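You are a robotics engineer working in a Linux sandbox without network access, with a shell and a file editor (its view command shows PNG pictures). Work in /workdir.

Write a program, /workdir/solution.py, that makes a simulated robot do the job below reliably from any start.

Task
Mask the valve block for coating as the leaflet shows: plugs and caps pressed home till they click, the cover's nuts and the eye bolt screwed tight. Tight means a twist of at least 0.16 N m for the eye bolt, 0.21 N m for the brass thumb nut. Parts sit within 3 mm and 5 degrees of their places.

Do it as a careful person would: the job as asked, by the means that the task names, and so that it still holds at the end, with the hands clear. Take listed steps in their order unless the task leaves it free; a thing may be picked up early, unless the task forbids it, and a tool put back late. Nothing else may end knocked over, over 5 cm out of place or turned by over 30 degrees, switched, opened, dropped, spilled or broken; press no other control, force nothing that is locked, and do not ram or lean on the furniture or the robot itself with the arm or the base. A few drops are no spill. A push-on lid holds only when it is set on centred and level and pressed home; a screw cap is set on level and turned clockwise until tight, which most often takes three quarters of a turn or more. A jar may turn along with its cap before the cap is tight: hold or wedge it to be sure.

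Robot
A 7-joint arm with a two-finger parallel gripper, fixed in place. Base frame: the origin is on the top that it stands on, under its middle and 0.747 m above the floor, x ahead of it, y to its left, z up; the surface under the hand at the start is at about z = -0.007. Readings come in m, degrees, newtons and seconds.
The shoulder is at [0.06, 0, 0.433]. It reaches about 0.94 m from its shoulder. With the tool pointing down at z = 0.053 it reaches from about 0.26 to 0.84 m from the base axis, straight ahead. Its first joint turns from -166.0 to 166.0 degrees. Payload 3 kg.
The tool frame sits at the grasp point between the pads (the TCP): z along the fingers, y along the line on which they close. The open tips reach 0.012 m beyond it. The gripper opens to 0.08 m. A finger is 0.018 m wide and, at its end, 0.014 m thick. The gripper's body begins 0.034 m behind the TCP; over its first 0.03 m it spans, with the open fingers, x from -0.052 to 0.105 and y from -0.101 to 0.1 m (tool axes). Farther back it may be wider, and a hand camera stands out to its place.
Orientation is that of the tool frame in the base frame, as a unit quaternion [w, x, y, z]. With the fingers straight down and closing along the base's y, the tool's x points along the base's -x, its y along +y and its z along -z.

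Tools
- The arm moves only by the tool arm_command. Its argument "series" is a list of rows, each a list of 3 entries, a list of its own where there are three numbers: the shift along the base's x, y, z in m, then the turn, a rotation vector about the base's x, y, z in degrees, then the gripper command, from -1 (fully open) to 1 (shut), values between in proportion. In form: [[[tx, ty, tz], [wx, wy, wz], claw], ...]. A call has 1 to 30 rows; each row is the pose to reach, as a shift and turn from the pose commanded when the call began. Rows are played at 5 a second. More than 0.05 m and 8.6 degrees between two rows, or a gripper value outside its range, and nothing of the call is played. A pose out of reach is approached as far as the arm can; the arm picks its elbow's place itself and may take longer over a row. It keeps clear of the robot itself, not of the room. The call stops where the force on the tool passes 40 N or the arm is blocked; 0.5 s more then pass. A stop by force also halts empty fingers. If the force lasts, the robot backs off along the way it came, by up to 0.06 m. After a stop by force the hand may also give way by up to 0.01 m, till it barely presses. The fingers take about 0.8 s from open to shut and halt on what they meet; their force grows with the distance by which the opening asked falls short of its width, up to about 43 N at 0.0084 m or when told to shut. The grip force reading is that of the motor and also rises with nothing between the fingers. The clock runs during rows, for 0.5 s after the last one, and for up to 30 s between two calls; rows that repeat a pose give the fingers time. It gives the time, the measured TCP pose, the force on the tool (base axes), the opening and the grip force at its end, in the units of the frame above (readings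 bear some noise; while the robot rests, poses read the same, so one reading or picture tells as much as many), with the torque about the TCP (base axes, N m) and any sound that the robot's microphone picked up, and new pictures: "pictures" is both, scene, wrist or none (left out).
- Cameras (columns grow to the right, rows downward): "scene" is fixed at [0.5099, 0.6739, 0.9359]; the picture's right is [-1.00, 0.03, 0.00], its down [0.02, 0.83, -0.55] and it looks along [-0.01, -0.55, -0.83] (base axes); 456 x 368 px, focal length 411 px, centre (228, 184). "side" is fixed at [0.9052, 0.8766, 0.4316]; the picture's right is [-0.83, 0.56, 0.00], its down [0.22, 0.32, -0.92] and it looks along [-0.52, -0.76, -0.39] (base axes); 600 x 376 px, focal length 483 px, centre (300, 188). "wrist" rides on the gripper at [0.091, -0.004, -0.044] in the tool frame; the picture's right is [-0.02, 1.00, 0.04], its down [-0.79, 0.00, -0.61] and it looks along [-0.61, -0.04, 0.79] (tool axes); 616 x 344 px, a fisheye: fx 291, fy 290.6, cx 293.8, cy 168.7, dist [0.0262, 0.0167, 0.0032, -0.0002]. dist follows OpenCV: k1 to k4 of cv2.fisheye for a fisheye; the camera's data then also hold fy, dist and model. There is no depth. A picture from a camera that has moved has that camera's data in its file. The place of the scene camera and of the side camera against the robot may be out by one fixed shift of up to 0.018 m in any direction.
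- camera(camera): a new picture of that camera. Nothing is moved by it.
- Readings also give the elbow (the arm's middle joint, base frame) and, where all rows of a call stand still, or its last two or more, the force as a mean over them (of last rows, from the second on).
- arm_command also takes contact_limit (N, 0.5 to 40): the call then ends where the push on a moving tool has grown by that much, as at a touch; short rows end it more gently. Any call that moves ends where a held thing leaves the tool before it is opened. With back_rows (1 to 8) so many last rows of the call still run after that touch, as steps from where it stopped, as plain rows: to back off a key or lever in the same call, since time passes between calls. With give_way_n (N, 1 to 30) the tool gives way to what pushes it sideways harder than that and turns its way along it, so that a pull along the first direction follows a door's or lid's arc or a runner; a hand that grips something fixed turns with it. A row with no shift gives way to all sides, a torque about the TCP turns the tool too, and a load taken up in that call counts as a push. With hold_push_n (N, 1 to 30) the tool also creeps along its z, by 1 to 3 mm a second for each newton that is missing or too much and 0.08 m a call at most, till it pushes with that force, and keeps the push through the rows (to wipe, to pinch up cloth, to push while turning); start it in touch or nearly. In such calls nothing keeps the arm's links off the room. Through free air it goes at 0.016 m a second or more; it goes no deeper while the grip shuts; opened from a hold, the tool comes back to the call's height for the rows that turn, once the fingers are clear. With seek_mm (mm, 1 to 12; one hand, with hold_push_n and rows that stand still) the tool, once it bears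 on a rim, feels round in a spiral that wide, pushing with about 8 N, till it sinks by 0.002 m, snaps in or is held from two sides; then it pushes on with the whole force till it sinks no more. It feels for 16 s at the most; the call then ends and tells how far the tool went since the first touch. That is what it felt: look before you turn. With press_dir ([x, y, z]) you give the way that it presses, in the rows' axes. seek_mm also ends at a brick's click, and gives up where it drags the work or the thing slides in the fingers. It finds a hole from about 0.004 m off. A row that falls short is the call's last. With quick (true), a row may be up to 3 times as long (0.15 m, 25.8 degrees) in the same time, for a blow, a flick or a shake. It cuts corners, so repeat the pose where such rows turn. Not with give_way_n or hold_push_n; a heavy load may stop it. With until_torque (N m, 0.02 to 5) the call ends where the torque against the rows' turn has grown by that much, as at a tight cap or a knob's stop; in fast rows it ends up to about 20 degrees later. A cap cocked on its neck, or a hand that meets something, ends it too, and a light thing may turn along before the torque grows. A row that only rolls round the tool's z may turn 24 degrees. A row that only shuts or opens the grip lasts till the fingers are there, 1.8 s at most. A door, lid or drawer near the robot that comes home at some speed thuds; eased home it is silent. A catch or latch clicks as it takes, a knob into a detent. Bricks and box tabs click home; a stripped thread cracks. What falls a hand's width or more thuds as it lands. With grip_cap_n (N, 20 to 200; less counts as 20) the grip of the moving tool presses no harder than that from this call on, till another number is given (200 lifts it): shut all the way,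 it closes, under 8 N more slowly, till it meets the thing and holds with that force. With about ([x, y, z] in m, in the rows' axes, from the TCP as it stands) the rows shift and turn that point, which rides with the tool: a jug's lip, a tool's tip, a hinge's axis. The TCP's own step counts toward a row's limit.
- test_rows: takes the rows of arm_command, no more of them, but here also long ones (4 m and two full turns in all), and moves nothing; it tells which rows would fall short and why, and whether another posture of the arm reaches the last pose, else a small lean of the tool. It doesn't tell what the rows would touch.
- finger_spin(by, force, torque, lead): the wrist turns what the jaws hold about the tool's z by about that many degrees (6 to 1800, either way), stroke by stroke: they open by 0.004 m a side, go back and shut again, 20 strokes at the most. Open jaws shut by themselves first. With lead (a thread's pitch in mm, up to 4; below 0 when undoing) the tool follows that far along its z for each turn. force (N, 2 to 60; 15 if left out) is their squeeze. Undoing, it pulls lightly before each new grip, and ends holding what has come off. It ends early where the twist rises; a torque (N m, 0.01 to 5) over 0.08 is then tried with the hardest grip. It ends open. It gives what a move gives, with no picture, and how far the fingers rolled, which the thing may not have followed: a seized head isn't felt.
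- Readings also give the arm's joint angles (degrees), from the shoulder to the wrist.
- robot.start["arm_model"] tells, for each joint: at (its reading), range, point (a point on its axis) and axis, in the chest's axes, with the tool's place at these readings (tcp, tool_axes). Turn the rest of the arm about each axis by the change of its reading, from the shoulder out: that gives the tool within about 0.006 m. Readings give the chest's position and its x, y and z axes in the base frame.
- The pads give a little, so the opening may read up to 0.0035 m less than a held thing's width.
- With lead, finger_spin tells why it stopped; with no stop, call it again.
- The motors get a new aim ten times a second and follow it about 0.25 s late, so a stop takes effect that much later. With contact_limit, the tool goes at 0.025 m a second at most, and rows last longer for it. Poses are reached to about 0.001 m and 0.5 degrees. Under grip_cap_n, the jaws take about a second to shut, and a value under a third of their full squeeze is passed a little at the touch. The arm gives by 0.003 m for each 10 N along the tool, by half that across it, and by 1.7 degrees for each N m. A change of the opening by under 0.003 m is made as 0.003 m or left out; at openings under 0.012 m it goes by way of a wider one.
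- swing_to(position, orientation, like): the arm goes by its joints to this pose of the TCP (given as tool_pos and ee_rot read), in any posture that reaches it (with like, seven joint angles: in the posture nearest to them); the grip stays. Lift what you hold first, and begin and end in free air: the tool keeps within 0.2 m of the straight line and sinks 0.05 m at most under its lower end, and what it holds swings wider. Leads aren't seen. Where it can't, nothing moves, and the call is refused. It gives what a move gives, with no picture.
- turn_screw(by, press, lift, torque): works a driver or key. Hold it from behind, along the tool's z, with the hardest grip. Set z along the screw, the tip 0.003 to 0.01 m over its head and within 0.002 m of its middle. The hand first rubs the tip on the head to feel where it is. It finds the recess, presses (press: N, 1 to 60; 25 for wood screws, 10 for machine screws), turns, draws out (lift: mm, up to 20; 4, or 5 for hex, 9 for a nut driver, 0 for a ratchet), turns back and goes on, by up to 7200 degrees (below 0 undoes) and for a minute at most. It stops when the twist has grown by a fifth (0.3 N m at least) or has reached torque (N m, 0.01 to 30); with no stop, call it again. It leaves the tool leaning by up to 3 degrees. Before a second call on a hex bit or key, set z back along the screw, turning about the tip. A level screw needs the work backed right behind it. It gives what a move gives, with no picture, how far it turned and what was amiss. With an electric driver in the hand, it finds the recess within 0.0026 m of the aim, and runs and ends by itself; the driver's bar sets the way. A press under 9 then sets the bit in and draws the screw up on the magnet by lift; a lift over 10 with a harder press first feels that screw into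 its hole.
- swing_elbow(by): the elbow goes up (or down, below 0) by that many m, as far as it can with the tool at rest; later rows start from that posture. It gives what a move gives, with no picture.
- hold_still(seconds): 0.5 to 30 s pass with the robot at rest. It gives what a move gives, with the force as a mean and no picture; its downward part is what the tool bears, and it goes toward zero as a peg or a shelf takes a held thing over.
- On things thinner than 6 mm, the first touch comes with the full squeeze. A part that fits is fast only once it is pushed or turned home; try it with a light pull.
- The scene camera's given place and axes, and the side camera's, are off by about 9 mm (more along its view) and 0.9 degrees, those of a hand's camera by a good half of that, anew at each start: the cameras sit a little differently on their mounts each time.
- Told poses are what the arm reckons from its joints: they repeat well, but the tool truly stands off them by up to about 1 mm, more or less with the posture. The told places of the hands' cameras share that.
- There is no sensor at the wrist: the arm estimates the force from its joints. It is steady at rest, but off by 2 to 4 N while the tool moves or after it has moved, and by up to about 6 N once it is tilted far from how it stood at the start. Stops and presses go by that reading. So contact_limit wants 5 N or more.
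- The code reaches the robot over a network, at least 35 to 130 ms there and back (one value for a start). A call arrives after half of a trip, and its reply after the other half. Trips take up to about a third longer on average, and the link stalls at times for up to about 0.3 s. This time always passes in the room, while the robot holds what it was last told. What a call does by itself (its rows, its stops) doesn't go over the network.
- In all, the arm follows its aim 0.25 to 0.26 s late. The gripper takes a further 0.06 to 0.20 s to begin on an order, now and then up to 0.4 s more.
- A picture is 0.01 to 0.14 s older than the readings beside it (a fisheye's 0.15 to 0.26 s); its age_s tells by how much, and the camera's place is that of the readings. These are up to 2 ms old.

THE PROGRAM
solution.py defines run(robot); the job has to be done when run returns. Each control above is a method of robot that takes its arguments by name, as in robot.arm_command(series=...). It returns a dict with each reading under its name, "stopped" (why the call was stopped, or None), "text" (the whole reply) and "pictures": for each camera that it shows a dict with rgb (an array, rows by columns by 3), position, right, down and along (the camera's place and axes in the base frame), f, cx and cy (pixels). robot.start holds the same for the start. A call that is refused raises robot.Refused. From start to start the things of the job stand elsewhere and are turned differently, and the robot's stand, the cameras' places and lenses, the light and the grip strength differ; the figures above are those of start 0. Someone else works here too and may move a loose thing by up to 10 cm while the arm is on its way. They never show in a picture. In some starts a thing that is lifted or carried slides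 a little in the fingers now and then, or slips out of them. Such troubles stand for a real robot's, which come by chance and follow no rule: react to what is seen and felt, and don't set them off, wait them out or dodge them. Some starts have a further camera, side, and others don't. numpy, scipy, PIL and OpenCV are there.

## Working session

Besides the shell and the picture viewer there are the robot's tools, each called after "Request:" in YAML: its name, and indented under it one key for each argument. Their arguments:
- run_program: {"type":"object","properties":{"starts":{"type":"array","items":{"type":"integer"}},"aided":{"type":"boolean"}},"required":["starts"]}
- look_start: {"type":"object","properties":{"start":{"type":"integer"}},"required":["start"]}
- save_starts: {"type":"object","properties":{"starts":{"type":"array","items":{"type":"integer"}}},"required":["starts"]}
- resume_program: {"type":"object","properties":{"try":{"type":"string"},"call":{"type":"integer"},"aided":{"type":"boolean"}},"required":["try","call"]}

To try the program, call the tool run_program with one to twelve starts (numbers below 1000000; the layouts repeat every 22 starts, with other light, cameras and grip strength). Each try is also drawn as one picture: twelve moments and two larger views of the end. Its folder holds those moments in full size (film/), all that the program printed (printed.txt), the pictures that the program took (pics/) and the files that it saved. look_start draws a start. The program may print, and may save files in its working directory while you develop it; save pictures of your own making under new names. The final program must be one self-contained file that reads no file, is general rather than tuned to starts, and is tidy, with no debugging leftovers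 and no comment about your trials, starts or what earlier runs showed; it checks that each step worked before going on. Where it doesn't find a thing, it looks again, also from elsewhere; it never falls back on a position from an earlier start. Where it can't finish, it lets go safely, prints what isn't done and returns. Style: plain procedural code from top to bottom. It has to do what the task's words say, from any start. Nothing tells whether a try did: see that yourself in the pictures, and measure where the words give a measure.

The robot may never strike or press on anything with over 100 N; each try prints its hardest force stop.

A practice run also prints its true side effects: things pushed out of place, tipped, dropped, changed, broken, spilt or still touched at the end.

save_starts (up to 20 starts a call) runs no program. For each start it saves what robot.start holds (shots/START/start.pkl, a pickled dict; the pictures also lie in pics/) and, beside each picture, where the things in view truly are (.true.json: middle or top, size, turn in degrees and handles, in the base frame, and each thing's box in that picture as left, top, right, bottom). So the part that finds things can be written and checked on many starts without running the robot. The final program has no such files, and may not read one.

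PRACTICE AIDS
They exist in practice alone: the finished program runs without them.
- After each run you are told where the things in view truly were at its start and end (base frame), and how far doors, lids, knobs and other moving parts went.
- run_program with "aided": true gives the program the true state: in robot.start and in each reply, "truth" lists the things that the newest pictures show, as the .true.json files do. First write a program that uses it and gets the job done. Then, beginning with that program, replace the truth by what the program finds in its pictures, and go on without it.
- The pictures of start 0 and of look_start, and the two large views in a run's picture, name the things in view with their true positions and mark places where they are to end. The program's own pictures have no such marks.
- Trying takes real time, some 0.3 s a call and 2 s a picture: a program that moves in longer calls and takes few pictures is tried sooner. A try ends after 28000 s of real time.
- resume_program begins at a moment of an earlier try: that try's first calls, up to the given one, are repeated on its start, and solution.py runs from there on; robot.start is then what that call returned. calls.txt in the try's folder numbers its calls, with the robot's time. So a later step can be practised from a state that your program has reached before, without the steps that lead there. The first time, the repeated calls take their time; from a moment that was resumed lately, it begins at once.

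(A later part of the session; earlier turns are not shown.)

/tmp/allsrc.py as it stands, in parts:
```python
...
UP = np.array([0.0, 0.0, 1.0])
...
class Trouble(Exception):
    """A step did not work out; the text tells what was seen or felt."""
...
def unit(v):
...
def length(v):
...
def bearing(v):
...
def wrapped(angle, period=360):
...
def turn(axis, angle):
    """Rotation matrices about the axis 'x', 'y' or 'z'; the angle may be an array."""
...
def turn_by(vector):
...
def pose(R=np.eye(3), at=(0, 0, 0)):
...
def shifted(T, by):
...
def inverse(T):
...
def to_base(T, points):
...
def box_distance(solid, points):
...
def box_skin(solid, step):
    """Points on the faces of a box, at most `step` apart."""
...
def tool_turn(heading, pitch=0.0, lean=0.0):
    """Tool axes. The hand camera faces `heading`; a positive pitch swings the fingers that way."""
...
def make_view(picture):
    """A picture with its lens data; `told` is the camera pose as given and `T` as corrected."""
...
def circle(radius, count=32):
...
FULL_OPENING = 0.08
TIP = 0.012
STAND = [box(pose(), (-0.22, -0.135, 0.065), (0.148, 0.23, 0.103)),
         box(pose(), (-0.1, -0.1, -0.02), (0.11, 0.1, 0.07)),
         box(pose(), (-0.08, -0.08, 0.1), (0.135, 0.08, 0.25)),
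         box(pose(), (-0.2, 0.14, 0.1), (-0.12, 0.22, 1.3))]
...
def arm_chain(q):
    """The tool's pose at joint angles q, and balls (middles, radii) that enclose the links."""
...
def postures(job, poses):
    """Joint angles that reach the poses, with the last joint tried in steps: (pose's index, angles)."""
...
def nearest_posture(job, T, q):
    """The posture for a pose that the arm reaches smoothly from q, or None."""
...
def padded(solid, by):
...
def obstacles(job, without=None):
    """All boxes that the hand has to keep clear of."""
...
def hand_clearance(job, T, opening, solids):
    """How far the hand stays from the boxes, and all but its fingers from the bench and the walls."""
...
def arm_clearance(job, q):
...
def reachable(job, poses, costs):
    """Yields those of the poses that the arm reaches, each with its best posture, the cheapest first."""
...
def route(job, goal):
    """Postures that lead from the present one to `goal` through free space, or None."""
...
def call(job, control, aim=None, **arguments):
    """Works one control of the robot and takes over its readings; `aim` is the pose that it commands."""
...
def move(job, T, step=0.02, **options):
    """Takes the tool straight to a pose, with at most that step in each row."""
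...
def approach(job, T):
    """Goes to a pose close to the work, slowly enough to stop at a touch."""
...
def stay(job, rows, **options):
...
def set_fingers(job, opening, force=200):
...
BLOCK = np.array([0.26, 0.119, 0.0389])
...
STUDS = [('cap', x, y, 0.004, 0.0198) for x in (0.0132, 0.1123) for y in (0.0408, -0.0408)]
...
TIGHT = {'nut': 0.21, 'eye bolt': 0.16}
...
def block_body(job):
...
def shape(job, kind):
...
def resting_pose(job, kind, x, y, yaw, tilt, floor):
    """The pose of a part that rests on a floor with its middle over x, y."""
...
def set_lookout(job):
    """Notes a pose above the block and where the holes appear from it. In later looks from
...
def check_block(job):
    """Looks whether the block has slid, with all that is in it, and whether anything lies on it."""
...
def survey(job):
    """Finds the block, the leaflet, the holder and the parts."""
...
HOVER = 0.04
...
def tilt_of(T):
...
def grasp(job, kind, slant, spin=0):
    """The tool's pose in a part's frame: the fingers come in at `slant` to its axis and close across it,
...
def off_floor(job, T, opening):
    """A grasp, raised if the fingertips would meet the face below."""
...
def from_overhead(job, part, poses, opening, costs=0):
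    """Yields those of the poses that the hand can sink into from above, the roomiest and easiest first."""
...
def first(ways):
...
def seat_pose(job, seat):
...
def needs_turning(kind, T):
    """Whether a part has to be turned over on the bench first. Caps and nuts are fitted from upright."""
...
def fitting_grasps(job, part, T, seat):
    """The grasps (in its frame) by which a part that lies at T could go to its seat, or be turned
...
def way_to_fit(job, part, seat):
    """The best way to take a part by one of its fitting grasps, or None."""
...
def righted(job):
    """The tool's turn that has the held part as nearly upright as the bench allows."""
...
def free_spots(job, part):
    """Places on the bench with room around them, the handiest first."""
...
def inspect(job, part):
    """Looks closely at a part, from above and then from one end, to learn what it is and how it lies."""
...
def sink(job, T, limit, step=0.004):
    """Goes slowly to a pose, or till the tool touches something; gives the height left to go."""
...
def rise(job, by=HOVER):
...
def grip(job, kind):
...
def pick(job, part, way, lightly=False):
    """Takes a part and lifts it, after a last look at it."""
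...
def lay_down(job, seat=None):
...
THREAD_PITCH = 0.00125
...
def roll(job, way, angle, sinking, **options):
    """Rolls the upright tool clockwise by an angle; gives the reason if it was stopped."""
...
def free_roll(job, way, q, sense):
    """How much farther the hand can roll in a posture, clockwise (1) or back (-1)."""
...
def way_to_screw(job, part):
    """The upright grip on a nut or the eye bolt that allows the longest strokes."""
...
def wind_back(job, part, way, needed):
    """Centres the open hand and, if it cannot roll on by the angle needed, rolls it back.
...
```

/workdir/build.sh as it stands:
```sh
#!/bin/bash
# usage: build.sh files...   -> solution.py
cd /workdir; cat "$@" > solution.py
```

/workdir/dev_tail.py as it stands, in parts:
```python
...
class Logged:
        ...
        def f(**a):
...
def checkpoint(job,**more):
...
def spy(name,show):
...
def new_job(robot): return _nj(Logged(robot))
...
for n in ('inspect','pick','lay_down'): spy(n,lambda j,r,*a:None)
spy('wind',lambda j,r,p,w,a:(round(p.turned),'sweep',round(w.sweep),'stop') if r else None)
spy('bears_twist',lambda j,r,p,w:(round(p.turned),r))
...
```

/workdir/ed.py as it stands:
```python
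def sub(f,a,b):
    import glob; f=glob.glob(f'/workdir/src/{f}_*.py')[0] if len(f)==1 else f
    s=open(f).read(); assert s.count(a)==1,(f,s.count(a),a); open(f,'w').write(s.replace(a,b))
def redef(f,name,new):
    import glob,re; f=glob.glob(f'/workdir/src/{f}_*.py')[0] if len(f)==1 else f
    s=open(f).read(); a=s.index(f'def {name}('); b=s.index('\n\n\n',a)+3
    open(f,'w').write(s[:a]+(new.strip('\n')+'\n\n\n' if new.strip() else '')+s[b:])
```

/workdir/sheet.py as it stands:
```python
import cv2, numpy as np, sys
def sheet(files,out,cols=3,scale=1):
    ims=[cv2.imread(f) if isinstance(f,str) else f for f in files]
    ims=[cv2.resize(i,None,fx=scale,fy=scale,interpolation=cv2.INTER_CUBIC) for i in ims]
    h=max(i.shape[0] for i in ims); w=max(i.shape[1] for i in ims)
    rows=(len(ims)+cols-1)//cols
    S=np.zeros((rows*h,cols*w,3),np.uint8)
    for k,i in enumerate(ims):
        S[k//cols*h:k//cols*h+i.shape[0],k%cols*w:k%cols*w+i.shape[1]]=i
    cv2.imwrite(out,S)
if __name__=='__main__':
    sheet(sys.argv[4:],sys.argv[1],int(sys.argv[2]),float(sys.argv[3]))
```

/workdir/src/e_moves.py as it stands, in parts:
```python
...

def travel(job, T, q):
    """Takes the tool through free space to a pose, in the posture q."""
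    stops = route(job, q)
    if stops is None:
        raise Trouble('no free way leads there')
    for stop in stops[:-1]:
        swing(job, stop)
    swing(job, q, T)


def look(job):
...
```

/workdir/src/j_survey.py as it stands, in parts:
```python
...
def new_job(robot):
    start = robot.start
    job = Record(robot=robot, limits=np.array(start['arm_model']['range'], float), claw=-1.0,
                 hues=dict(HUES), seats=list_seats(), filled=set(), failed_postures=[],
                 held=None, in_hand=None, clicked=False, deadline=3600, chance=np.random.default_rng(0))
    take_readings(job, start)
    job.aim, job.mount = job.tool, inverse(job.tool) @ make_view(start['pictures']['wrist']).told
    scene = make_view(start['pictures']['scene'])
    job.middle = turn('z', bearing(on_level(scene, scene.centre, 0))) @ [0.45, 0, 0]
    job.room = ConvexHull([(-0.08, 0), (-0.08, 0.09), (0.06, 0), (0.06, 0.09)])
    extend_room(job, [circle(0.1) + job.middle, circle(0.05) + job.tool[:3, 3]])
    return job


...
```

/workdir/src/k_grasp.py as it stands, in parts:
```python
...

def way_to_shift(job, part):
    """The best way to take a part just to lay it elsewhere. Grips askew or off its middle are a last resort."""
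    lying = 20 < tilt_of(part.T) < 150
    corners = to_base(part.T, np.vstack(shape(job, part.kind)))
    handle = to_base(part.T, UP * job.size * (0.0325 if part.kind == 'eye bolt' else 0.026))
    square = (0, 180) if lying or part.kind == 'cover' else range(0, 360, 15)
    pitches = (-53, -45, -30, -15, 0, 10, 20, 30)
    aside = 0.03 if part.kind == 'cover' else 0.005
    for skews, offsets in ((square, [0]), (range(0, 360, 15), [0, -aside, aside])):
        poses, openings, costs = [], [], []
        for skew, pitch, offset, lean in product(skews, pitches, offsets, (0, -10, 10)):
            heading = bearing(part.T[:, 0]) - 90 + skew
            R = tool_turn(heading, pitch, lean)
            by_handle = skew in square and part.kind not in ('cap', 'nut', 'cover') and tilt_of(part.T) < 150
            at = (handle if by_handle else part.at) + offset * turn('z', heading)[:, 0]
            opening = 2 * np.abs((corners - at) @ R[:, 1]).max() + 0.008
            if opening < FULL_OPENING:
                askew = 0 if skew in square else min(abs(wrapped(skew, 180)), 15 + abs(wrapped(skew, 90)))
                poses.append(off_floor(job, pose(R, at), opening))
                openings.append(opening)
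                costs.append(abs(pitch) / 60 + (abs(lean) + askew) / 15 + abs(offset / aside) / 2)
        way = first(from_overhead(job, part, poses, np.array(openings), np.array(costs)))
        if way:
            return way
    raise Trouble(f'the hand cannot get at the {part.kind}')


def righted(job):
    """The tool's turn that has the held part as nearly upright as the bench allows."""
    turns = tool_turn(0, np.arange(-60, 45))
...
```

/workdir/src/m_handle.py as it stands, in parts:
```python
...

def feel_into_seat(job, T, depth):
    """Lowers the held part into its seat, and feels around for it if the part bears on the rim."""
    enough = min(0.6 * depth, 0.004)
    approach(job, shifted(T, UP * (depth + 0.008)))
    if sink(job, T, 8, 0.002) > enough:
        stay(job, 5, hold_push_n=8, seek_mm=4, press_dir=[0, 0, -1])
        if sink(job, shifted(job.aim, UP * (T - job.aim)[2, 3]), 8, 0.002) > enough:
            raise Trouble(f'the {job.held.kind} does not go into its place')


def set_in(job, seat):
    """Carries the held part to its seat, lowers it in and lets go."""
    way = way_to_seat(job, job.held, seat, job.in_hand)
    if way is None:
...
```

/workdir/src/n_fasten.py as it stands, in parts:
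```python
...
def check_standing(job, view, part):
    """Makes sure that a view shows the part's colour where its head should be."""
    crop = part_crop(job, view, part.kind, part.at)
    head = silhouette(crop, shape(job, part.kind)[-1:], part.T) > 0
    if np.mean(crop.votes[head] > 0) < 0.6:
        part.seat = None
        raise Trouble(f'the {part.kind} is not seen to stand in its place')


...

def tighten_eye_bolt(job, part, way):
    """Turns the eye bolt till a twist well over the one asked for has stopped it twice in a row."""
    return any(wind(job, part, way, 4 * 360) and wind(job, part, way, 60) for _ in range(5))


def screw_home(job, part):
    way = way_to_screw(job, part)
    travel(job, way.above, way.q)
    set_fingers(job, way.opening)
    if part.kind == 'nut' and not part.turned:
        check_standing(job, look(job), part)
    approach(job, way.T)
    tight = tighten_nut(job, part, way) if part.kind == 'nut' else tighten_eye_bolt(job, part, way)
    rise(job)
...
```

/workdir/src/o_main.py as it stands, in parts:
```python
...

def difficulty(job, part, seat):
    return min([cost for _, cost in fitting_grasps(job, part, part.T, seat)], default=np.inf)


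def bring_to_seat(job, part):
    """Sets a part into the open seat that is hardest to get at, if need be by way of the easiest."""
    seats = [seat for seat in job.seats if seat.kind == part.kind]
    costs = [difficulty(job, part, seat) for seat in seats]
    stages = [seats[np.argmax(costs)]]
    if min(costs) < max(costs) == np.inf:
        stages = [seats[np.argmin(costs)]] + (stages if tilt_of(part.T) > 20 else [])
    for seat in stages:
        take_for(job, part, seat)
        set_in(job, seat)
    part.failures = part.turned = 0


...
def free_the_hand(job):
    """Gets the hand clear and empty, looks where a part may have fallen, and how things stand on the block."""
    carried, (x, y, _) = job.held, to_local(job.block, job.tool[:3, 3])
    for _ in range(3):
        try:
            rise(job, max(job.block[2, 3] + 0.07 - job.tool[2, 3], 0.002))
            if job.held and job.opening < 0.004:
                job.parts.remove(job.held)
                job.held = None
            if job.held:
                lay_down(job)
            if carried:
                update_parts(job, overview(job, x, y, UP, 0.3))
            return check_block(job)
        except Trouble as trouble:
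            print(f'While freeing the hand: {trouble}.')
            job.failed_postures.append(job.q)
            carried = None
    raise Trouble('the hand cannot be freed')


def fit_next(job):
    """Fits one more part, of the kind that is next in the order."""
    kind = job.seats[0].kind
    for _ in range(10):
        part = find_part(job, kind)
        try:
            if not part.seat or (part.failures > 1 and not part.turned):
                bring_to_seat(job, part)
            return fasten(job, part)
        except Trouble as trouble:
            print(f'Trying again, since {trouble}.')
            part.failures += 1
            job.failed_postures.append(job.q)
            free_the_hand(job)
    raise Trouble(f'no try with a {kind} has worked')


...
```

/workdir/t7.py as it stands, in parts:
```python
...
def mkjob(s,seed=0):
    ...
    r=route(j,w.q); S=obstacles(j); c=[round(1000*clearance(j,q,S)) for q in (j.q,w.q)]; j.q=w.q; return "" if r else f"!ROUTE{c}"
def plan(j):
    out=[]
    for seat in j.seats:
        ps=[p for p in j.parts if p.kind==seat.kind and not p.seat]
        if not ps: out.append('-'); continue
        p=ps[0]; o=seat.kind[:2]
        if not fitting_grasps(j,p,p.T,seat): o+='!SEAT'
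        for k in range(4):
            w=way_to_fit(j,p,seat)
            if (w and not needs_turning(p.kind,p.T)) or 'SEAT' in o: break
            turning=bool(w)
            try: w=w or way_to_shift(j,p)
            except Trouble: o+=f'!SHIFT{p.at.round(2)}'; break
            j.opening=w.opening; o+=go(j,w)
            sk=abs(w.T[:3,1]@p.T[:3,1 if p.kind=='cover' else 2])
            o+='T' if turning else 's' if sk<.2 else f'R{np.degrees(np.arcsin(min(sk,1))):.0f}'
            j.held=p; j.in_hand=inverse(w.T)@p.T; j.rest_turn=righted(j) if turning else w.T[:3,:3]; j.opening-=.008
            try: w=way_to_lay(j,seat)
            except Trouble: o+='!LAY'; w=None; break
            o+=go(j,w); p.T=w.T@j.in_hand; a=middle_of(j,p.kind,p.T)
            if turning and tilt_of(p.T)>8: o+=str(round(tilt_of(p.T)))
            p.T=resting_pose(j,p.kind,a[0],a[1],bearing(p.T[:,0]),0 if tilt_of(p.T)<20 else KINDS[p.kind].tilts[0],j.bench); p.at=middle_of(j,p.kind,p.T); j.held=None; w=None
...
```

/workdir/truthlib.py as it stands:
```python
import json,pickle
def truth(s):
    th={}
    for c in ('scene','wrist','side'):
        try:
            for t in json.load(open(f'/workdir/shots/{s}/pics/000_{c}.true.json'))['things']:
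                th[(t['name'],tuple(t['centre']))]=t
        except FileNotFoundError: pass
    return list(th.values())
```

View /workdir/v/a.png

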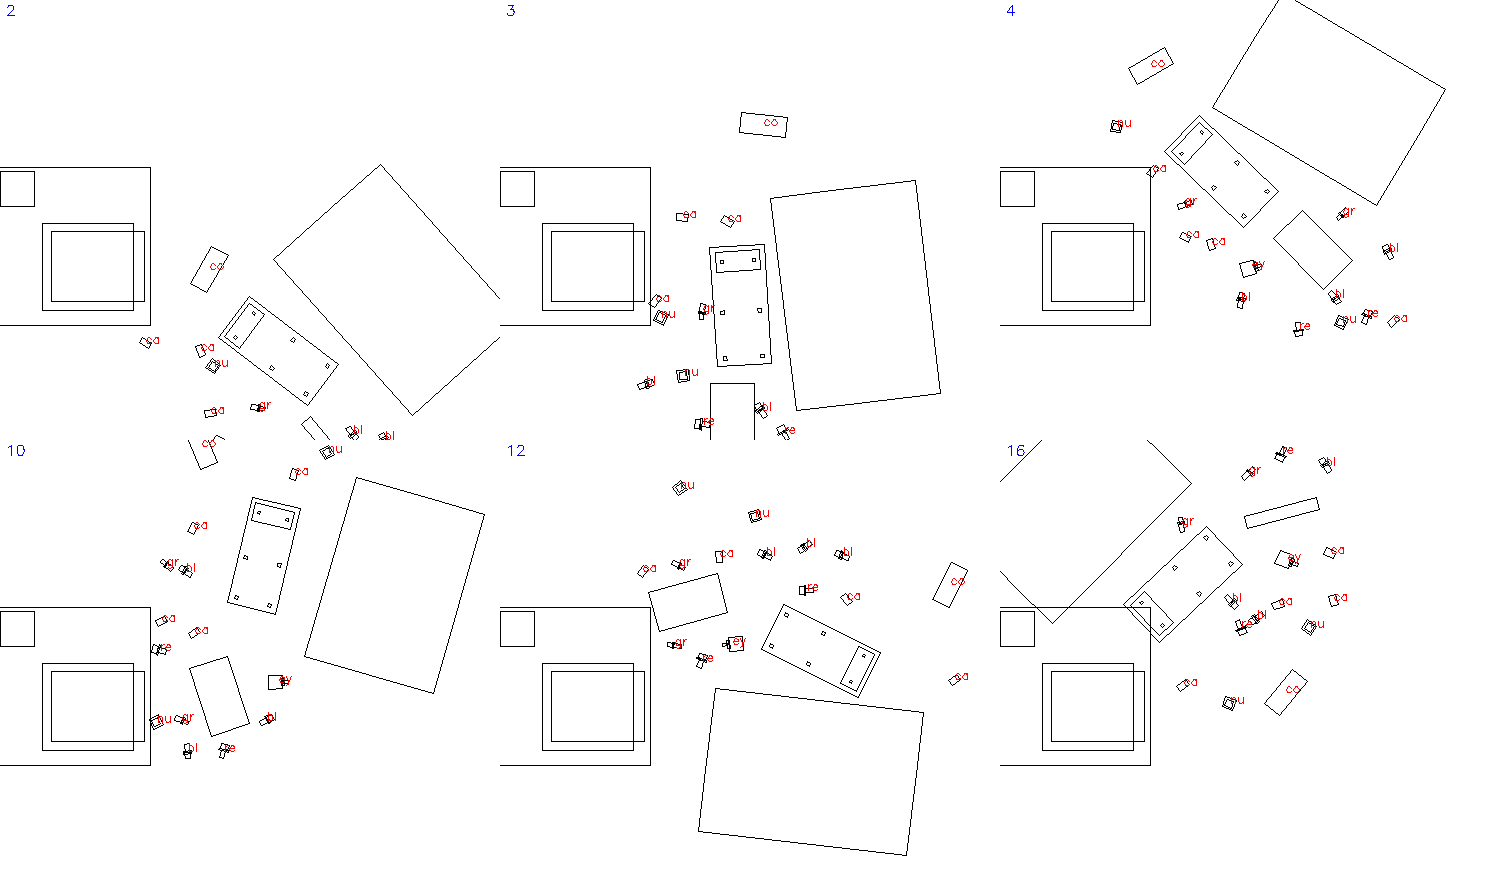

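```bash
cd /workdir && cp -r src /tmp/src_044 && cat > e_.py <<'EOF'
from ed import *
# swing fallback, failed goal
redef('e','swing','''
def swing(job, a, b, T):
    """Takes the joints straight from posture a to posture b, which has the tool at T. It goes in
    parts where they turn far or the tool would swing wide, and in plain rows close to the stand."""
    line = np.array([arm_chain(a + share * (b - a))[0][:3, 3] for share in np.linspace(0, 1, 9)])
    wide = length(line - np.linspace(line[0], line[-1], 9)).max() > 0.14
    reply, (x, y, z, w) = None, Rotation.from_matrix(T[:3, :3]).as_quat().tolist()
    if not wide and line[:, 2].min() > line[[0, -1], 2].min() - 0.035 and np.abs(b - a).max() < 130:
        try:
            reply = call(job, 'swing_to', T, position=T[:3, 3].tolist(), orientation=[w, x, y, z], like=b.tolist())
        except Trouble:
            if np.abs(b - a).max() < 12:
                reply = move(job, T, 0.01, contact_limit=15)
    if reply is None:
        swing(job, a, (a + b) / 2, arm_chain((a + b) / 2)[0])
        swing(job, (a + b) / 2, b, T)
    elif reply['stopped']:
        raise Trouble(f'a swing ended short: {reply["stopped"]}')
''')
redef('e','travel','''
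def travel(job, T, q):
    """Takes the tool through free space to a pose, in the posture q."""
    job.goal, stops = q, route(job, q)
    if stops is None:
        raise Trouble('no free way leads there')
    for stop in stops[:-1]:
        swing(job, job.q, stop, arm_chain(stop)[0])
    swing(job, job.q, q, T)
''')
s=open('src/o_main.py').read().replace('failed_postures.append(job.q)','failed_postures.append(job.goal)'); open('src/o_main.py','w').write(s)
sub('j',"    job.aim, job.mount = job.tool, inverse(job.tool) @ make_view(start['pictures']['wrist']).told\n",
 "    job.aim, job.goal = job.tool, job.q\n    job.mount = inverse(job.tool) @ make_view(start['pictures']['wrist']).told\n")
# standing check
sub('n',"    if np.mean(crop.votes[head] > 0) < 0.6:","    if np.sum(crop.votes[head] > 0) < 0.6 * np.sum(crop.free[head]):")
# seat feel
redef('m','feel_into_seat','''
def feel_into_seat(job, T, depth):
    """Lowers the held part into its seat, and feels around for it if the part bears on the rim.
    The eye bolt tips easily in the fingers, so with it that is a last resort."""
    part, opening, enough = job.held, job.opening, np.clip(0.004, 0.35 * depth, 0.6 * depth)
    approach(job, shifted(T, UP * (depth + 0.008)))
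    left = sink(job, T, 8, 0.002)
    if left > enough and (part.kind != 'eye bolt' or part.failures > 1):
        stay(job, 5, hold_push_n=8, seek_mm=4, press_dir=[0, 0, -1])
        left = sink(job, shifted(job.aim, UP * (T - job.aim)[2, 3]), 8, 0.002)
    if left > enough or abs(job.opening - opening) > 0.003:
        raise Trouble(f'the {part.kind} does not go into its place')
''')
# screwing
redef('n','wind','''
def stroke(job, part, way, angle):
    """Turns a part clockwise in one grip, by up to an angle, or till the twist is well over that of a
    tight one. Gives the reason if it was stopped, and the opening before and after."""
    is_nut = part.kind == 'nut'
    wind_back(job, part, way, way.sweep / 2 if is_nut else max(way.sweep / 2 - 90, 10))
    start, ahead = way.rolled, min(free_roll(job, way, job.q, 1), angle)
    before = set_fingers(job, 0, 200 if is_nut else 20)['opening']
    if before < 0.004:
        part.seat = None
    if part.seat is None or ahead < 5:
        raise Trouble(f'the fingers get no hold to turn the {part.kind}')
    stopped = roll(job, way, ahead, THREAD_PITCH * ahead / 360, until_torque=(3 if is_nut else 2) * TIGHT[part.kind])
    after = job.opening
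    set_fingers(job, way.opening)
    part.turned += way.rolled - start
    part.T = part.T @ pose(turn('z', start - way.rolled))
    return stopped, before, after


def wind(job, part, way, angle):
    """Turns a nut by an angle, stroke by stroke, or till a stroke is stopped."""
    goal, stopped = part.turned + angle, None
    while part.turned < goal - 5 and not stopped:
        stopped = stroke(job, part, way, max(goal - part.turned, 45))[0]
''')
redef('n','tighten_eye_bolt','''
def tighten_eye_bolt(job, part, way):
    """Turns the eye bolt till the twist ends a stroke, and its ring stands so fast that it pries the fingers apart."""
    thickness, angle = np.inf, 180
    for _ in range(45):
        stopped, before, after = stroke(job, part, way, angle)
        thickness = min(thickness, before, after)
        pried = after > thickness + 0.0006
        if (pried and 'torque' in str(stopped)) or after > thickness + 0.002:
            return True
        angle = 25 if pried else 180
    return False
''')
# shifting grips
redef('k','way_to_shift','''
def way_to_shift(job, part):
    """The best way to take a part just to lay it elsewhere, or None.
    Grips askew or off its middle are a last resort."""
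    lying, axis = 20 < tilt_of(part.T) < 150, bearing(part.T[:, 0]) - 90
    corners = to_base(part.T, np.vstack(shape(job, part.kind)))
    handle = to_base(part.T, UP * job.size * (0.0325 if part.kind == 'eye bolt' else 0.026))
    square = (0, 180) if lying or part.kind == 'cover' else np.arange(0, 360, 15) - axis
    around = np.unique(np.r_[square, 90, 270, np.arange(0, 360, 15) - axis])
    pitches = (-53, -45, -30, -15, 0, 10, 20, 30)
    aside = 0.025 if part.kind == 'cover' else 0.005
    for skews, offsets in ((square, [0]), (around, [0, -1, 1]), (around, [-1.8, 1.8])):
        poses, openings, costs = [], [], []
        for skew, pitch, offset, lean in product(skews, pitches, offsets, (0, -10, 10)):
            R, along = tool_turn(axis + skew, pitch, lean), turn('z', axis + skew)[:, 0]
            by_handle = skew in square and part.kind not in ('cap', 'nut', 'cover') and tilt_of(part.T) < 150
            at = (handle if by_handle else part.at) + offset * aside * along
            between = corners[np.abs((corners - at) @ along) < 0.022]
            opening = 2 * np.abs((between - at) @ R[:, 1]).max() + 0.008
            if opening < FULL_OPENING:
                askew = 0 if skew in square else min(abs(wrapped(skew, 180)), 15 + abs(wrapped(skew, 90)))
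                poses.append(off_floor(job, pose(R, at), opening))
                openings.append(opening)
                costs.append(abs(pitch) / 60 + (abs(lean) + askew) / 15 + abs(offset) / 2)
        way = first(from_overhead(job, part, poses, np.array(openings), np.array(costs)))
        if way:
            return way
    return None
''')
redef('m','take_for','''
def make_room(job, part):
    """Lays the nearest loose neighbour of a part elsewhere."""
    for other in sorted(job.parts, key=lambda other: length(other.at - part.at)):
        if other is not part and not other.seat and length(other.at - part.at) < 0.13:
            inspect(job, other)
            way = way_to_shift(job, other)
            if way:
                pick(job, other, way)
                return lay_down(job)
    raise Trouble(f'the hand cannot get at the {part.kind}')


def take_for(job, part, seat):
    """Gets a part into the hand with a grip that suits its seat. On the way it may have to be
    turned over, or laid where the hand can take it so."""
    for _ in range(7):
        fitting = way_to_fit(job, part, seat)
        if fitting and not needs_turning(part.kind, part.T):
            return pick(job, part, fitting, lightly=part.kind == 'cap')
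        way = fitting or way_to_shift(job, part)
        if way:
            pick(job, part, way)
            job.rest_turn = righted(job) if fitting else job.rest_turn
            lay_down(job, seat)
        else:
            make_room(job, part)
        inspect(job, part)
    raise Trouble(f'the {part.kind} will not lie so that it can be fitted')
''')
sub('o','def difficulty(job','''def draw_block_out(job):
    """Where the robot's stand overhangs the block, draws the block out a little way by one of its studs."""
    def room(by):
        return min(box_distance(STAND[0], (seat_pose(job, seat)[:3, 3] + by) * [1, 1, 0] + UP * 0.08)
                   for seat in job.seats)

    studs = [to_base(job.block, job.size * np.array([x, y, 0])) for _, x, y, _, _ in STUDS]
    pulls = [(stud, 0.04 * unit(stud - job.block[:3, 3])) for stud in studs if room(0) < 0.04]
    for stud, pull in sorted(pulls, key=lambda pair: -room(pair[1]))[:2]:
        grips = pose(tool_turn(bearing(pull) + np.arange(0, 360, 90)), stud + UP * (TIP + 0.004))
        way = first(from_overhead(job, None, grips, 0.024, np.array([1, 0, 1, 0])))
        if way:
            set_fingers(job, way.opening)
            travel(job, way.above, way.q)
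            approach(job, way.T)
            set_fingers(job, 0)
            move(job, shifted(way.T, pull), 0.003)
            set_fingers(job, way.opening)
            job.block = shifted(job.block, (job.tool - way.T)[:3, 3] * [1, 1, 0])
            rise(job)
            check_block(job)
            return set_lookout(job)


def difficulty(job''')
sub('o',"""    fit_next(job)
    while job.seats:""","""    draw_block_out(job)
    fit_next(job)
    while job.seats:""")
sub('dev_tail.py',"spy('wind',lambda j,r,p,w,a:(round(p.turned),'sweep',round(w.sweep),'stop') if r else None)","spy('stroke',lambda j,r,p,w,a:(round(p.turned),'sweep',round(w.sweep),'stop',r[1:]) if r[0] else None)\nspy('make_room',lambda j,r,*a:())")
sub('t7.py',"""            try: w=w or way_to_shift(j,p)
            except Trouble: o+=f'!SHIFT{p.at.round(2)}'; break
""","""            w=w or way_to_shift(j,p)
            if not w:
                nb=[x for x in sorted(j.parts,key=lambda x:length(x.at-p.at))[1:] if not x.seat and length(x.at-p.at)<.13]
                if not nb: o+=f'!SHIFT{p.at.round(2)}'; break
                d=(free_spots(j,nb[0])[0]-nb[0].at)*[1,1,0]; nb[0].T=shifted(nb[0].T,d); nb[0].at=nb[0].at+d; o+='N'; continue
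""")
sub('t7.py',"for k in range(4):","for k in range(6):")
sub('t7.py',"def plan(j):\n    out=[]\n","""def pull(job):
    def room(by): return min(box_distance(STAND[0], (seat_pose(job, seat)[:3, 3] + by) * [1, 1, 0] + UP * 0.08) for seat in job.seats)
    if room(0)<.04:
        d=max((.04*unit(job.block[:3,:3]@[x,y,0]) for _,x,y,_,_ in STUDS),key=room); print('pull',d,room(d)); job.block=shifted(job.block,d)
def plan(j):
    out=[]; pull(j)
""")
EOF
python3 e_.py && export OMP_NUM_THREADS=1 OPENBLAS_NUM_THREADS=1; (python3 t7.py "[2,3,4,12,16]" 2 > /tmp/a.txt 2>&1 & python3 t7.py "[2,3,4,21,16]" 1 > /tmp/b.txt 2>&1; wait); cat /tmp/a.txt /tmp/b.txt
```

```text
2 r0.49 res re blR22 bls bl grs grs casT8 caT8 caR90T8 caT8 co nu298 nu!SHIFT[ 0.66 -0.51  0.  ]!298 eys298 34
3 r0.37 res reR59 bls bls blR39 grs grR73 caT14 casT8 casT8 caR31T8 co nu298 nus298 ey!PLACE298 43
4 r0.38 re re bl bl bl gr grs caR90T8 caT14 casT8 ca!SHIFT[0.16 0.22 0.  ]! co nu298 nu120 ey298 25
12 r0.56 re re bl bls bl grR86 gr caT14 caR90T8 caT8 casT8 coR33 nu298 nu298 eys298 26
pull [0.0367 0.0159 0.    ] 0.03207313005701052
16 r0.36 res res bls bls bls grs grs caR90T8 casT8 caT8 casT8 co!SEAT! nu85 nu80 eys298 30
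2 r0.49 reR90 res blR64 bls bls gr grs caT8 caT8 caT8 casT8 co nu298 nu!SHIFT[ 0.66 -0.51  0.  ]!298 eys298 34
3 r0.37 res reR24 bls bls blR51 grs grs caT14 caR90T8 casT8 caN!SHIFT[ 0.16 -0.08 -0.  ]! co nu298 nu298 ey!PLACE298 42
4 r0.38 re re bl bls bls grs grR12 casT8 caT14 caT12 ca!SHIFT[0.16 0.22 0.  ]! co nu298 nu120 ey298 29
21 r0.50 res re bls bl bl gr grR70 caR90T8 caR90T8 casT8 caT8 co nu298 nu298 ey298 33
pull [0.0367 0.0159 0.    ] 0.03207313005701052
16 r0.36 res res bls bls bls grR84 grs caT8 caT12 caT8 caT14 co!SEAT! nu85 nu80 ey298 26
```

```bash
cd /workdir && cat > t18.py <<'EOF'
from t7 import *
def why(j,T,op,part):
    S=obstacles(j,part); g=[hand_clearance(j,T,op,[s]) for s in S]; k=int(np.argmin(g)); g0=hand_clearance(j,T,op,[])
    return round(1000*g[k],1), ('bench/wall/col' if g0<=g[k] else ['plate','foot','base','post','block','leaflet','holder'][k] if k<7 else 'fit' if k<14 else 'part')
def scan(j,part,poses,tags,op,n=5):
    poses=np.array(poses); S=obstacles(j,part); idx,q=postures(j,poses); out=[]
    for i in np.unique(idx):
        g=hand_clearance(j,poses[i],op,S)
        if g>-.006: out.append((min(g,*[hand_clearance(j,shifted(poses[i],UP*h),op,S) for h in(.02,.04)]),g,i))
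    print(len(np.unique(idx)),'reachable of',len(poses))
    for key in (0,1):
      for ga,g,i in sorted(out,key=lambda o:-o[key])[:n]:
        print('  ',tags[i],why(j,poses[i],op,part),'above',why(j,shifted(poses[i],UP*.04),op,part),'arm',round(1000*max(arm_clearance(j,x) for x in q[idx==i][::2])),len(postures(j,shifted(poses[i],UP*.04)[None])[0]))
      print()
def near(j,xy): return min(j.parts,key=lambda p:length(p.at[:2]-xy))
for s,xy,seed in ((2,(.66,-.51),1),(4,(.16,.22),1)):
    j=mkjob(s,seed); p=near(j,xy); j.parts=[p]; print(s,p.at,bearing(p.T[:,2]),j.holder.half*2,box_distance(j.holder,p.at))
    tags=list(product(range(0,360,5),(-53,-45,-30,-15,0,15,30),(0,-10,10),(0,-.009,.009)))
    op=.036
    scan(j,p,[off_floor(j,pose(tool_turn(h,pi,l),p.at+o*turn('z',h)[:,0]),op) for h,pi,l,o in tags],tags,op,4)
j=mkjob(16,1); pull(j); p=[p for p in j.parts if p.kind=='cover'][0]; seat=[s for s in j.seats if s.kind=='cover'][0]
tags=list(product((0,180),(0,-20,20,-40),(0,-.02,.02),(0,-10,10)))
scan(j,p,[seat_pose(j,seat)@pose(turn('z',sp),(0,o,0))@grasp(j,'cover',sl)@pose(turn('x',l)) for sp,sl,o,l in tags],tags,.053,4)
print(why(j,seat_pose(j,seat)@grasp(j,'cover',0),.053,p),seat_pose(j,seat)[:3,3])
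EOF
python3 t18.py
```

```text
2 [ 0.657  -0.508   0.0019] 0.0 [0.1641 0.021  0.091 ] 0.04252590282370367
1698 reachable of 4536
   (40, -15, -10, 0.009) (np.float64(2.5), 'holder') above (np.float64(2.6), 'holder') arm 14 12
   (220, 15, 10, -0.009) (np.float64(2.5), 'holder') above (np.float64(2.5), 'holder') arm 14 7
   (15, 0, -10, 0.009) (np.float64(-0.5), 'holder') above (np.float64(8.5), 'holder') arm 4 15
   (20, 0, -10, 0.009) (np.float64(-1.0), 'holder') above (np.float64(5.2), 'holder') arm 3 15

   (40, -15, -10, 0.009) (np.float64(2.5), 'holder') above (np.float64(2.6), 'holder') arm 14 12
   (220, 15, 10, -0.009) (np.float64(2.5), 'holder') above (np.float64(2.5), 'holder') arm 14 7
   (15, 0, -10, 0.009) (np.float64(-0.5), 'holder') above (np.float64(8.5), 'holder') arm 4 15
   (20, 0, -10, 0.009) (np.float64(-1.0), 'holder') above (np.float64(5.2), 'holder') arm 3 15

4 [0.155  0.222  0.0043] 103.78700531419373 [0.1598 0.0887 0.0205] 0.32557606491813085
4380 reachable of 4536
   (70, -45, -10, 0.009) (np.float64(-1.2), 'block') above (np.float64(2.2), 'plate') arm 30 34
   (90, -45, -10, 0.009) (np.float64(-2.0), 'fit') above (np.float64(-1.1), 'plate') arm 30 32
   (95, -45, -10, 0.009) (np.float64(-2.2), 'fit') above (np.float64(-2.5), 'plate') arm 30 32
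   (70, -45, -10, 0) (np.float64(-2.0), 'block') above (np.float64(-2.7), 'plate') arm 28 35

   (105, -45, -10, 0.009) (np.float64(-0.3), 'block') above (np.float64(-15.2), 'plate') arm 29 30
   (100, -45, -10, 0) (np.float64(-0.5), 'fit') above (np.float64(-15.2), 'plate') arm 23 31
   (110, -53, -10, 0.009) (np.float64(-0.5), 'block') above (np.float64(-16.9), 'plate') arm 18 29
   (80, -45, -10, -0.009) (np.float64(-0.9), 'plate') above (np.float64(-7.4), 'plate') arm 20 34

pull [0.0367 0.0159 0.    ] 0.03207313005701052
72 reachable of 72
   (0, -40, -0.02, 10) (np.float64(1.6), 'fit') above (np.float64(17.2), 'plate') arm 30 47
   (0, -20, -0.02, 10) (np.float64(0.7), 'block') above (np.float64(17.1), 'plate') arm 30 66
   (180, 20, -0.02, -10) (np.float64(0.7), 'block') above (np.float64(17.1), 'plate') arm 30 63
   (0, 0, -0.02, 10) (np.float64(-1.7), 'plate') above (np.float64(17.8), 'plate') arm 30 60

   (0, -40, -0.02, 10) (np.float64(1.6), 'fit') above (np.float64(17.2), 'plate') arm 30 47
   (0, -20, -0.02, 10) (np.float64(0.7), 'block') above (np.float64(17.1), 'plate') arm 30 66
   (180, 20, -0.02, -10) (np.float64(0.7), 'block') above (np.float64(17.1), 'plate') arm 30 63
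   (0, 0, -0.02, 10) (np.float64(-1.7), 'plate') above (np.float64(17.8), 'plate') arm 30 60

(np.float64(-14.1), 'plate') [0.1897 0.2312 0.0429]
```

```bash
cd /workdir && cat > e_.py <<'EOF'
from ed import *
redef('k','from_overhead','''
def hand_gaps(job, part, poses, openings):
    """The least gap that the hand leaves as it sinks into each of the poses; -1 where it is out of reach."""
    solids, gaps = obstacles(job, part), np.full(len(poses), -1.0)
    for i in np.unique(postures(job, poses)[0]):
        gaps[i] = hand_clearance(job, poses[i], openings[i], solids)
        for rise in (HOVER, HOVER / 2) if gaps[i] > -0.005 else ():
            gaps[i] = min(gaps[i], hand_clearance(job, shifted(poses[i], UP * rise), openings[i], solids))
    return gaps


def from_overhead(job, part, poses, opening, costs=0):
    """Yields those of the poses that the hand can sink into from above, the roomiest and easiest first."""
    poses = np.reshape(poses, (-1, 4, 4))
    openings = np.zeros(len(poses)) + opening
    gaps = hand_gaps(job, part, poses, openings)
    usable = np.flatnonzero(gaps > 0.0008)
    for way in reachable(job, poses[usable], (costs + 0.002 / np.maximum(gaps, 1e-4))[usable]):
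        way.index = usable[way.index]
        way.opening, way.above = openings[way.index], shifted(way.T, UP * HOVER)
        way.q = nearest_posture(job, way.above, way.q)
        if way.q is not None:
            yield way
''')
redef('k','way_to_shift','''
def shifting_grip(job, part, corners, skew, pitch, lean, offset):
    """A grip on a part that is only to be laid elsewhere: the tool's pose, the opening and the cost.
    `skew` is its heading against the part's length, `offset` its place along that heading, from -1 to 1."""
    is_long = 20 < tilt_of(part.T) < 150 or part.kind == 'cover'
    askew = is_long * min(abs(wrapped(skew, 180)), 20 + abs(wrapped(skew, 90)))
    heading = bearing(part.T[:, 0]) - 90 + skew
    R, along = tool_turn(heading, pitch, lean), turn('z', heading)[:, 0]
    at = part.at
    if askew < 20 and part.kind not in ('cap', 'nut', 'cover') and tilt_of(part.T) < 150:
        at = to_base(part.T, UP * job.size * (0.0325 if part.kind == 'eye bolt' else 0.026))
    at = at + along * offset * (0.045 if part.kind == 'cover' else 0.014 if is_long and askew < 20 else 0.008)
    between = corners[np.abs((corners - at) @ along) < 0.022]
    opening = min(2 * np.abs((between - at) @ R[:, 1]).max() + 0.008, FULL_OPENING)
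    cost = abs(pitch) / 60 + (abs(lean) + askew) / 15 + 2 * offset ** 2 if opening < FULL_OPENING else np.inf
    return off_floor(job, pose(R, at), opening), opening, cost


def way_to_shift(job, part):
    """The best way to take a part just to lay it elsewhere, or None. Square grips are tried first,
    then others, and last such as lie close to the roomiest of these."""
    corners, pitches = to_base(part.T, np.vstack(shape(job, part.kind))), (-53, -45, -30, -15, 0, 10, 20, 30)
    trials = np.array(list(product((0, 180), pitches, (0, -10, 10), [0])))
    for stage in range(6):
        grips = [(trial, *shifting_grip(job, part, corners, *trial)) for trial in trials]
        trials, poses, openings, costs = map(np.array, zip(*(grip for grip in grips if grip[3] < np.inf)))
        way = first(from_overhead(job, part, poses, openings, costs))
        if way and (stage or way.cost < 3.5):
            return way
        if stage:
            roomiest = trials[np.argsort(-hand_gaps(job, part, poses, openings))[:25]]
            trials = job.chance.normal(np.repeat(roomiest, 30, 0), [5, 4, 4, 0.25])
            trials[:, 2:] = np.clip(trials[:, 2:], [-14, -1], [14, 1])
        else:
            trials = np.array(list(product(range(0, 360, 15), pitches, (0, -10, 10), (0, -0.6, 0.6))))
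    return None
''')
redef('o','draw_block_out','''
def room_from_stand(job, block):
    """How far the seats, and the hand's far end over the flange, are from under the robot's stand."""
    places = to_base(block, job.size * np.array([seat.at for seat in job.seats] + [(-0.2, 0, 0)]))
    return box_distance(padded(STAND[0], UP), places).min()


def block_pulls(job):
    """Ways to draw the block along by a stud, with its middle going less than 0.045 m:
    (the stud's foot, the pull, the block's pose after it)."""
    for (_, x, y, _, _), direction in product(STUDS, circle(1, 24)):
        lever = job.block[:3, :3] @ [x, y, 0] * job.size
        spin = np.cross(lever, direction) / (lever @ lever + BLOCK @ BLOCK / 4)
        slide = direction - np.cross(spin, lever)
        far = 0.042 / length(slide)
        after = pose(turn_by(np.degrees(far * spin)) @ job.block[:3, :3], job.block[:3, 3] + far * slide)
        skin = to_base(after @ inverse(job.block), box_skin(block_body(job), 0.03))
        if all(box_distance(solid, skin).min() > 0.01 for solid in (job.leaflet, job.holder)):
            yield job.block[:3, 3] + lever, far * direction, after


def draw_block_out(job):
    """Draws the block out from under the robot's stand."""
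    for stud, pull, after in sorted(block_pulls(job), key=lambda found: -room_from_stand(job, found[2])):
        heading, pitch = (v.ravel() for v in np.meshgrid(np.arange(0, 360, 15.0), [0, -20, -40]))
        grips = pose(tool_turn(heading, pitch), stud + UP * 0.022)
        astray = np.abs(wrapped(heading + 90 - bearing(pull), 180))
        way = first(from_overhead(job, None, grips, 0.022, astray / 45 - pitch / 40))
        if way:
            set_fingers(job, way.opening)
            travel(job, way.above, way.q)
            approach(job, way.T)
            set_fingers(job, 0)
            move(job, shifted(way.T, pull), 0.003)
            set_fingers(job, way.opening)
            rise(job)
            job.block = after
            check_block(job)
            return set_lookout(job)
''')
sub('o',"    draw_block_out(job)\n    fit","    if room_from_stand(job, job.block) < 0.02:\n        draw_block_out(job)\n    fit")
s=open('t7.py').read(); a=s.index('def pull'); b=s.index('def plan')
open('t7.py','w').write(s[:a]+'''def pull(job):
    r=room_from_stand(job,job.block)
    if r<.02:
        st,d,job.block=max(block_pulls(job),key=lambda f:room_from_stand(job,f[2])); print('pull',st,d,r,room_from_stand(job,job.block))
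'''+s[b:])
EOF
python3 e_.py && export OMP_NUM_THREADS=1 OPENBLAS_NUM_THREADS=1; (python3 t7.py "[2,3,4,12,16]" 2 > /tmp/a.txt 2>&1 & python3 t7.py "[2,3,4,1,16]" 1 > /tmp/b.txt 2>&1; wait); cat /tmp/a.txt /tmp/b.txt
```

```text
2 r0.49 res re blR15 bls bl grs grs casT8 caT8 caR90T8 caT8 co nu298 nus298 eys298 43
3 r0.37 res reR60 bls bls blR29 grs grR74 caT14 casT8 casT8 caR32T8 co nu298 nus298 ey!PLACE298 60
4 r0.38 re re bl bl bl gr grs caR90T8 caT14 casT8 ca!SHIFT[0.16 0.22 0.  ]! co nu298 nu120 ey298 48
12 r0.56 re re bl bls bl grR86 gr caT14 caR90T8 caT8 casT8 co!SHIFT[0.85 0.28 0.  ]! nu298 nu298 eys298 36
pull [0.1776 0.1894 0.0378] [ 0.0606 -0.0162  0.    ] -0.07077823302568481 0.001976361659896897
16 r0.36 res res bls bls blR71 grs grs caR80T8 casT12 caT8 casT8 co nu!SCREW nu90 eys298 46
2 r0.49 reR90 res blR58 bls bls gr grs caT8 caT8 caT8 casT8 co nu298 nuR14298 eys298 42
3 r0.37 res reR30 bls bls blR12 grs grs caT14 caR90T8 casT8 caR15T8 co nu298 nus298 ey298 61
4 r0.38 re re bl bls blR78 grs grR14 casT8 caT14 caT12 ca!SHIFT[0.16 0.22 0.  ]! co nu298 nu120 ey298 55
1 r0.45 res res blR78 bls bls grs grs casT8 caT14 caT14 caR90T8 co nu298 nu298 eys298 45
pull [0.1776 0.1894 0.0378] [ 0.0606 -0.0162  0.    ] -0.07077823302568481 0.001976361659896897
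16 r0.36 res res bls bls!ROUTE[30, 18] bls grR84 grs casT8 caT12 caT8 caT14 co nu!SCREW nu90 ey298 53
```

```bash
cd /workdir && cat > e_.py <<'EOF'
from ed import *
sub('k',"(0, -0.6, 0.6))))","(0, -0.5, 0.5, -1, 1))))")
EOF
python3 e_.py; cat > t19.py <<'EOF'
from t7 import *
exec(open('t18.py').read().split('for s,xy,seed')[0])
import devlib
if sys.argv[1]=='a':
  for s in (4,):
    print([(t['name'],t['centre'],t['yaw'],t['size']) for t in truth(s) if length(np.array(t['centre'][:2])-[.16,.22])<.03])
    for yaw in (0,30,60,90,120,150):
        j=mkjob(s,1); p=near(j,(.16,.22)); j.parts=[p]; p.T=resting_pose(j,'cap',*p.at[:2],yaw+90,90,j.bench)
        corners=to_base(p.T,np.vstack(shape(j,'cap')))
        tr=np.array(list(product(range(0,360,15),(-53,-45,-38,20,30),(0,-10,10),(-1,1))))
        for k in range(5):
            G=[shifting_grip(j,p,corners,*t) for t in tr]; g=hand_gaps(j,p,np.array([x[0] for x in G]),[x[1] for x in G]); i=np.argsort(-g)
            b=(tr[i[0]],g[i[0]],G[i[0]]); tr=j.chance.normal(np.repeat(tr[i[:15]],20,0),[4,3,3,.2]); tr[:,2:]=np.clip(tr[:,2:],[-20,-1],[20,1])
        print(yaw,b[0].round(1),round(b[1]*1000,1),'head',round(bearing(b[2][0][:,0])+180),why(j,b[2][0],b[2][1],p),why(j,shifted(b[2][0],UP*.04),b[2][1],p),flush=True)
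else:
  j0=mkjob(16,1)
  for st,d,after in sorted(block_pulls(j0),key=lambda f:-room_from_stand(j0,f[2]))[:9]:
    o=[]
    for dz in (-.012,0):
        j=mkjob(16,1); j.block=shifted(after,UP*dz); j.bench+=dz; j.parts=[p for p in j.parts if p.kind in('nut','cover')]
        for seat in j.seats[-4:-1]:
            p=[p for p in j.parts if p.kind==seat.kind and not p.seat][0]
            o.append(len(fitting_grasps(j,p,p.T,seat))); p.seat=seat; p.T=seat_pose(j,seat)
            if p.kind=='nut':
                try: o.append('s%d'%way_to_screw(j,p).sweep)
                except Trouble: o.append('!')
    print(st[:2],d[:2],round(room_from_stand(j0,after)*1000),(1000*box_distance(padded(STAND[0],UP),[seat_pose(j,x)[:3,3] for x in j.seats[-4:-1]])).round(),o,flush=True)
EOF
export OMP_NUM_THREADS=1 OPENBLAS_NUM_THREADS=1; (python3 t19.py a > /tmp/a.txt 2>&1 & python3 t19.py b > /tmp/b.txt 2>&1; wait); cat /tmp/a.txt /tmp/b.txt
```

```text
[('yellow stud cap', [0.155, 0.222, 0.003], 37.0, [0.015, 0.015, 0.025])]
0 [ 69.7 -43.9 -12.4   0.9] 0.1 head 58 (np.float64(0.1), 'fit') (np.float64(0.5), 'plate')
30 [ 39.9 -44.  -10.9   1. ] -0.1 head 60 (np.float64(-0.1), 'fit') (np.float64(1.1), 'plate')
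60 [  9.2 -40.8 -12.2   0.6] -0.1 head 59 (np.float64(-0.1), 'plate') (np.float64(0.7), 'plate')
90 [  2.3 -52.8 -16.    0.9] 0.2 head 72 (np.float64(0.2), 'bench/wall/col') (np.float64(0.4), 'plate')
120 [307.8 -42.6 -16.    1. ] 0.1 head 54 (np.float64(0.1), 'fit') (np.float64(1.5), 'plate')
150 [277.9 -45.2 -15.7   1. ] -0.2 head 53 (np.float64(-0.2), 'block') (np.float64(1.9), 'plate')
[0.1776 0.1894] [ 0.0606 -0.0162] 2 [62. 33. 91.] [2, 48, '!', 48, 's90', 2, 48, '!', 48, 's90']
[0.1776 0.1894] [ 0.0557 -0.0322] -2 [57. 27. 86.] [2, 48, '!', 48, 's75', 2, 48, '!', 48, 's85']
[0.1776 0.1894] [0.0571 0.    ] -4 [59. 30. 87.] [2, 48, '!', 48, 's85', 2, 48, 's55', 48, 's95']
[0.1285 0.2411] [ 0.042 -0.042] -9 [53. 24. 82.] [0, 48, '!', 48, 's70', 0, 48, '!', 48, 's75']
[0.1285 0.2411] [ 0.046  -0.0265] -10 [55. 27. 83.] [0, 48, '!', 48, 's80', 0, 48, '!', 48, 's80']
[0.1285 0.2411] [-0.0164  0.0613] -12 [43. 73. 13.] [0, 48, 's75', 36, '!', 0, 48, 's80', 48, '!']
[0.1285 0.2411] [ 0.0461 -0.0123] -14 [54. 27. 81.] [0, 48, '!', 48, 's80', 0, 48, 's40', 48, 's80']
[0.1776 0.1894] [0.0492 0.0132] -15 [52. 30. 79.] [0, 48, '!', 48, 's85', 0, 48, 's80', 48, 's90']
[0.1285 0.2411] [ 0.032  -0.0554] -15 [44. 15. 73.] [0, 0, '!', 48, 's55', 0, 0, '!', 48, 's65']
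```

```bash
cd /workdir && cat > m1.py <<'EOF'
def block_pulls(job):
    lever = job.block[:3, :3] @ [STUDS[-1][1], STUDS[-1][2], 0] * job.size; direction=unit([1,-.15,0])
    spin = np.cross(lever, direction) / (lever @ lever + BLOCK @ BLOCK / 4)
    slide = direction - np.cross(spin, lever); far=.11
    after = pose(turn_by(np.degrees(far * spin)) @ job.block[:3, :3], job.block[:3, 3] + far * slide)
    print('before',job.block[:3,3],bearing(job.block[:,0]),'predicted',after[:3,3],bearing(after[:,0]))
    yield job.block[:3, 3] + lever, far * direction, after
def run(robot):
    job=new_job(robot); survey(job); checkpoint(job)
    draw_block_out(job); print('after',job.block[:3,3],bearing(job.block[:,0]))
EOF
./build.sh src/*.py dev_tail.py m1.py
```

```text
(no output)
```

Request:
run_program:
  starts: [126]

```text
start 126: the program ran to its end; ended at 86 s after 59 calls; force stops 0; side effects: mk block was pushed out of place; picture: runs/045_start126/film.png
truly, at the start (base frame, m): flange cover middle [0.465, 0.032, 0.004], turned 141.0 degrees; red masking plug middle [0.359, 0.184, 0.01], turned -84.0 degrees; red masking plug middle [0.455, 0.588, 0.01], turned 7.0 degrees; blue masking plug middle [0.557, 0.561, 0.006], turned -125.0 degrees; blue masking plug middle [0.397, 0.206, 0.006], turned -8.0 degrees; blue masking plug middle [0.338, 0.244, 0.006], turned 80.0 degrees; green masking plug middle [0.222, 0.423, 0.005], turned -143.0 degrees; green masking plug middle [0.378, 0.543, 0.005], turned 150.0 degrees; yellow stud cap middle [0.226, 0.049, 0.005], turned -90.0 degrees; yellow stud cap middle [0.576, 0.247, 0.005], turned 15.0 degrees; yellow stud cap middle [0.447, 0.237, 0.005], turned -162.0 degrees; yellow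 stud cap middle [0.568, 0.357, 0.005], turned 165.0 degrees; brass thumb nut middle [0.333, 0.007, 0.006], turned -94.0 degrees; brass thumb nut middle [0.519, 0.184, 0.006], turned 110.0 degrees; eye bolt middle [0.469, 0.339, 0.005], turned 12.0 degrees; valve block middle [0.225, 0.284, 0.032], turned 43.0 degrees
truly, at the end (base frame, m): flange cover middle [0.465, 0.032, 0.004], turned 141.0 degrees; red masking plug middle [0.359, 0.184, 0.01], turned -84.0 degrees; red masking plug middle [0.455, 0.588, 0.01], turned 7.0 degrees; blue masking plug middle [0.557, 0.561, 0.006], turned -125.0 degrees; blue masking plug middle [0.397, 0.206, 0.006], turned -8.0 degrees; blue masking plug middle [0.349, 0.236, 0.006], turned 37.0 degrees; green masking plug middle [0.222, 0.423, 0.005], turned -143.0 degrees; green masking plug middle [0.378, 0.543, 0.005], turned 150.0 degrees; yellow stud cap middle [0.226, 0.049, 0.005], turned -90.0 degrees; yellow stud cap middle [0.576, 0.247, 0.005], turned 15.0 degrees; yellow stud cap middle [0.447, 0.237, 0.005], turned -162.0 degrees; yellow stud cap middle [0.568, 0.357, 0.005], turned 165.0 degrees; brass thumb nut middle [0.333, 0.007, 0.006], turned -94.0 degrees; brass thumb nut middle [0.519, 0.184, 0.006], turned 110.0 degrees; eye bolt middle [0.469, 0.339, 0.005], turned 12.0 degrees; valve block middle [0.289, 0.276, 0.032], turned 65.0 degrees
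before [0.2255 0.2845 0.0366] 43.33977839505193 predicted [0.3016 0.2848 0.0366] 63.11317145378891
after [0.2892 0.277  0.0366] 65.49502905815534
```

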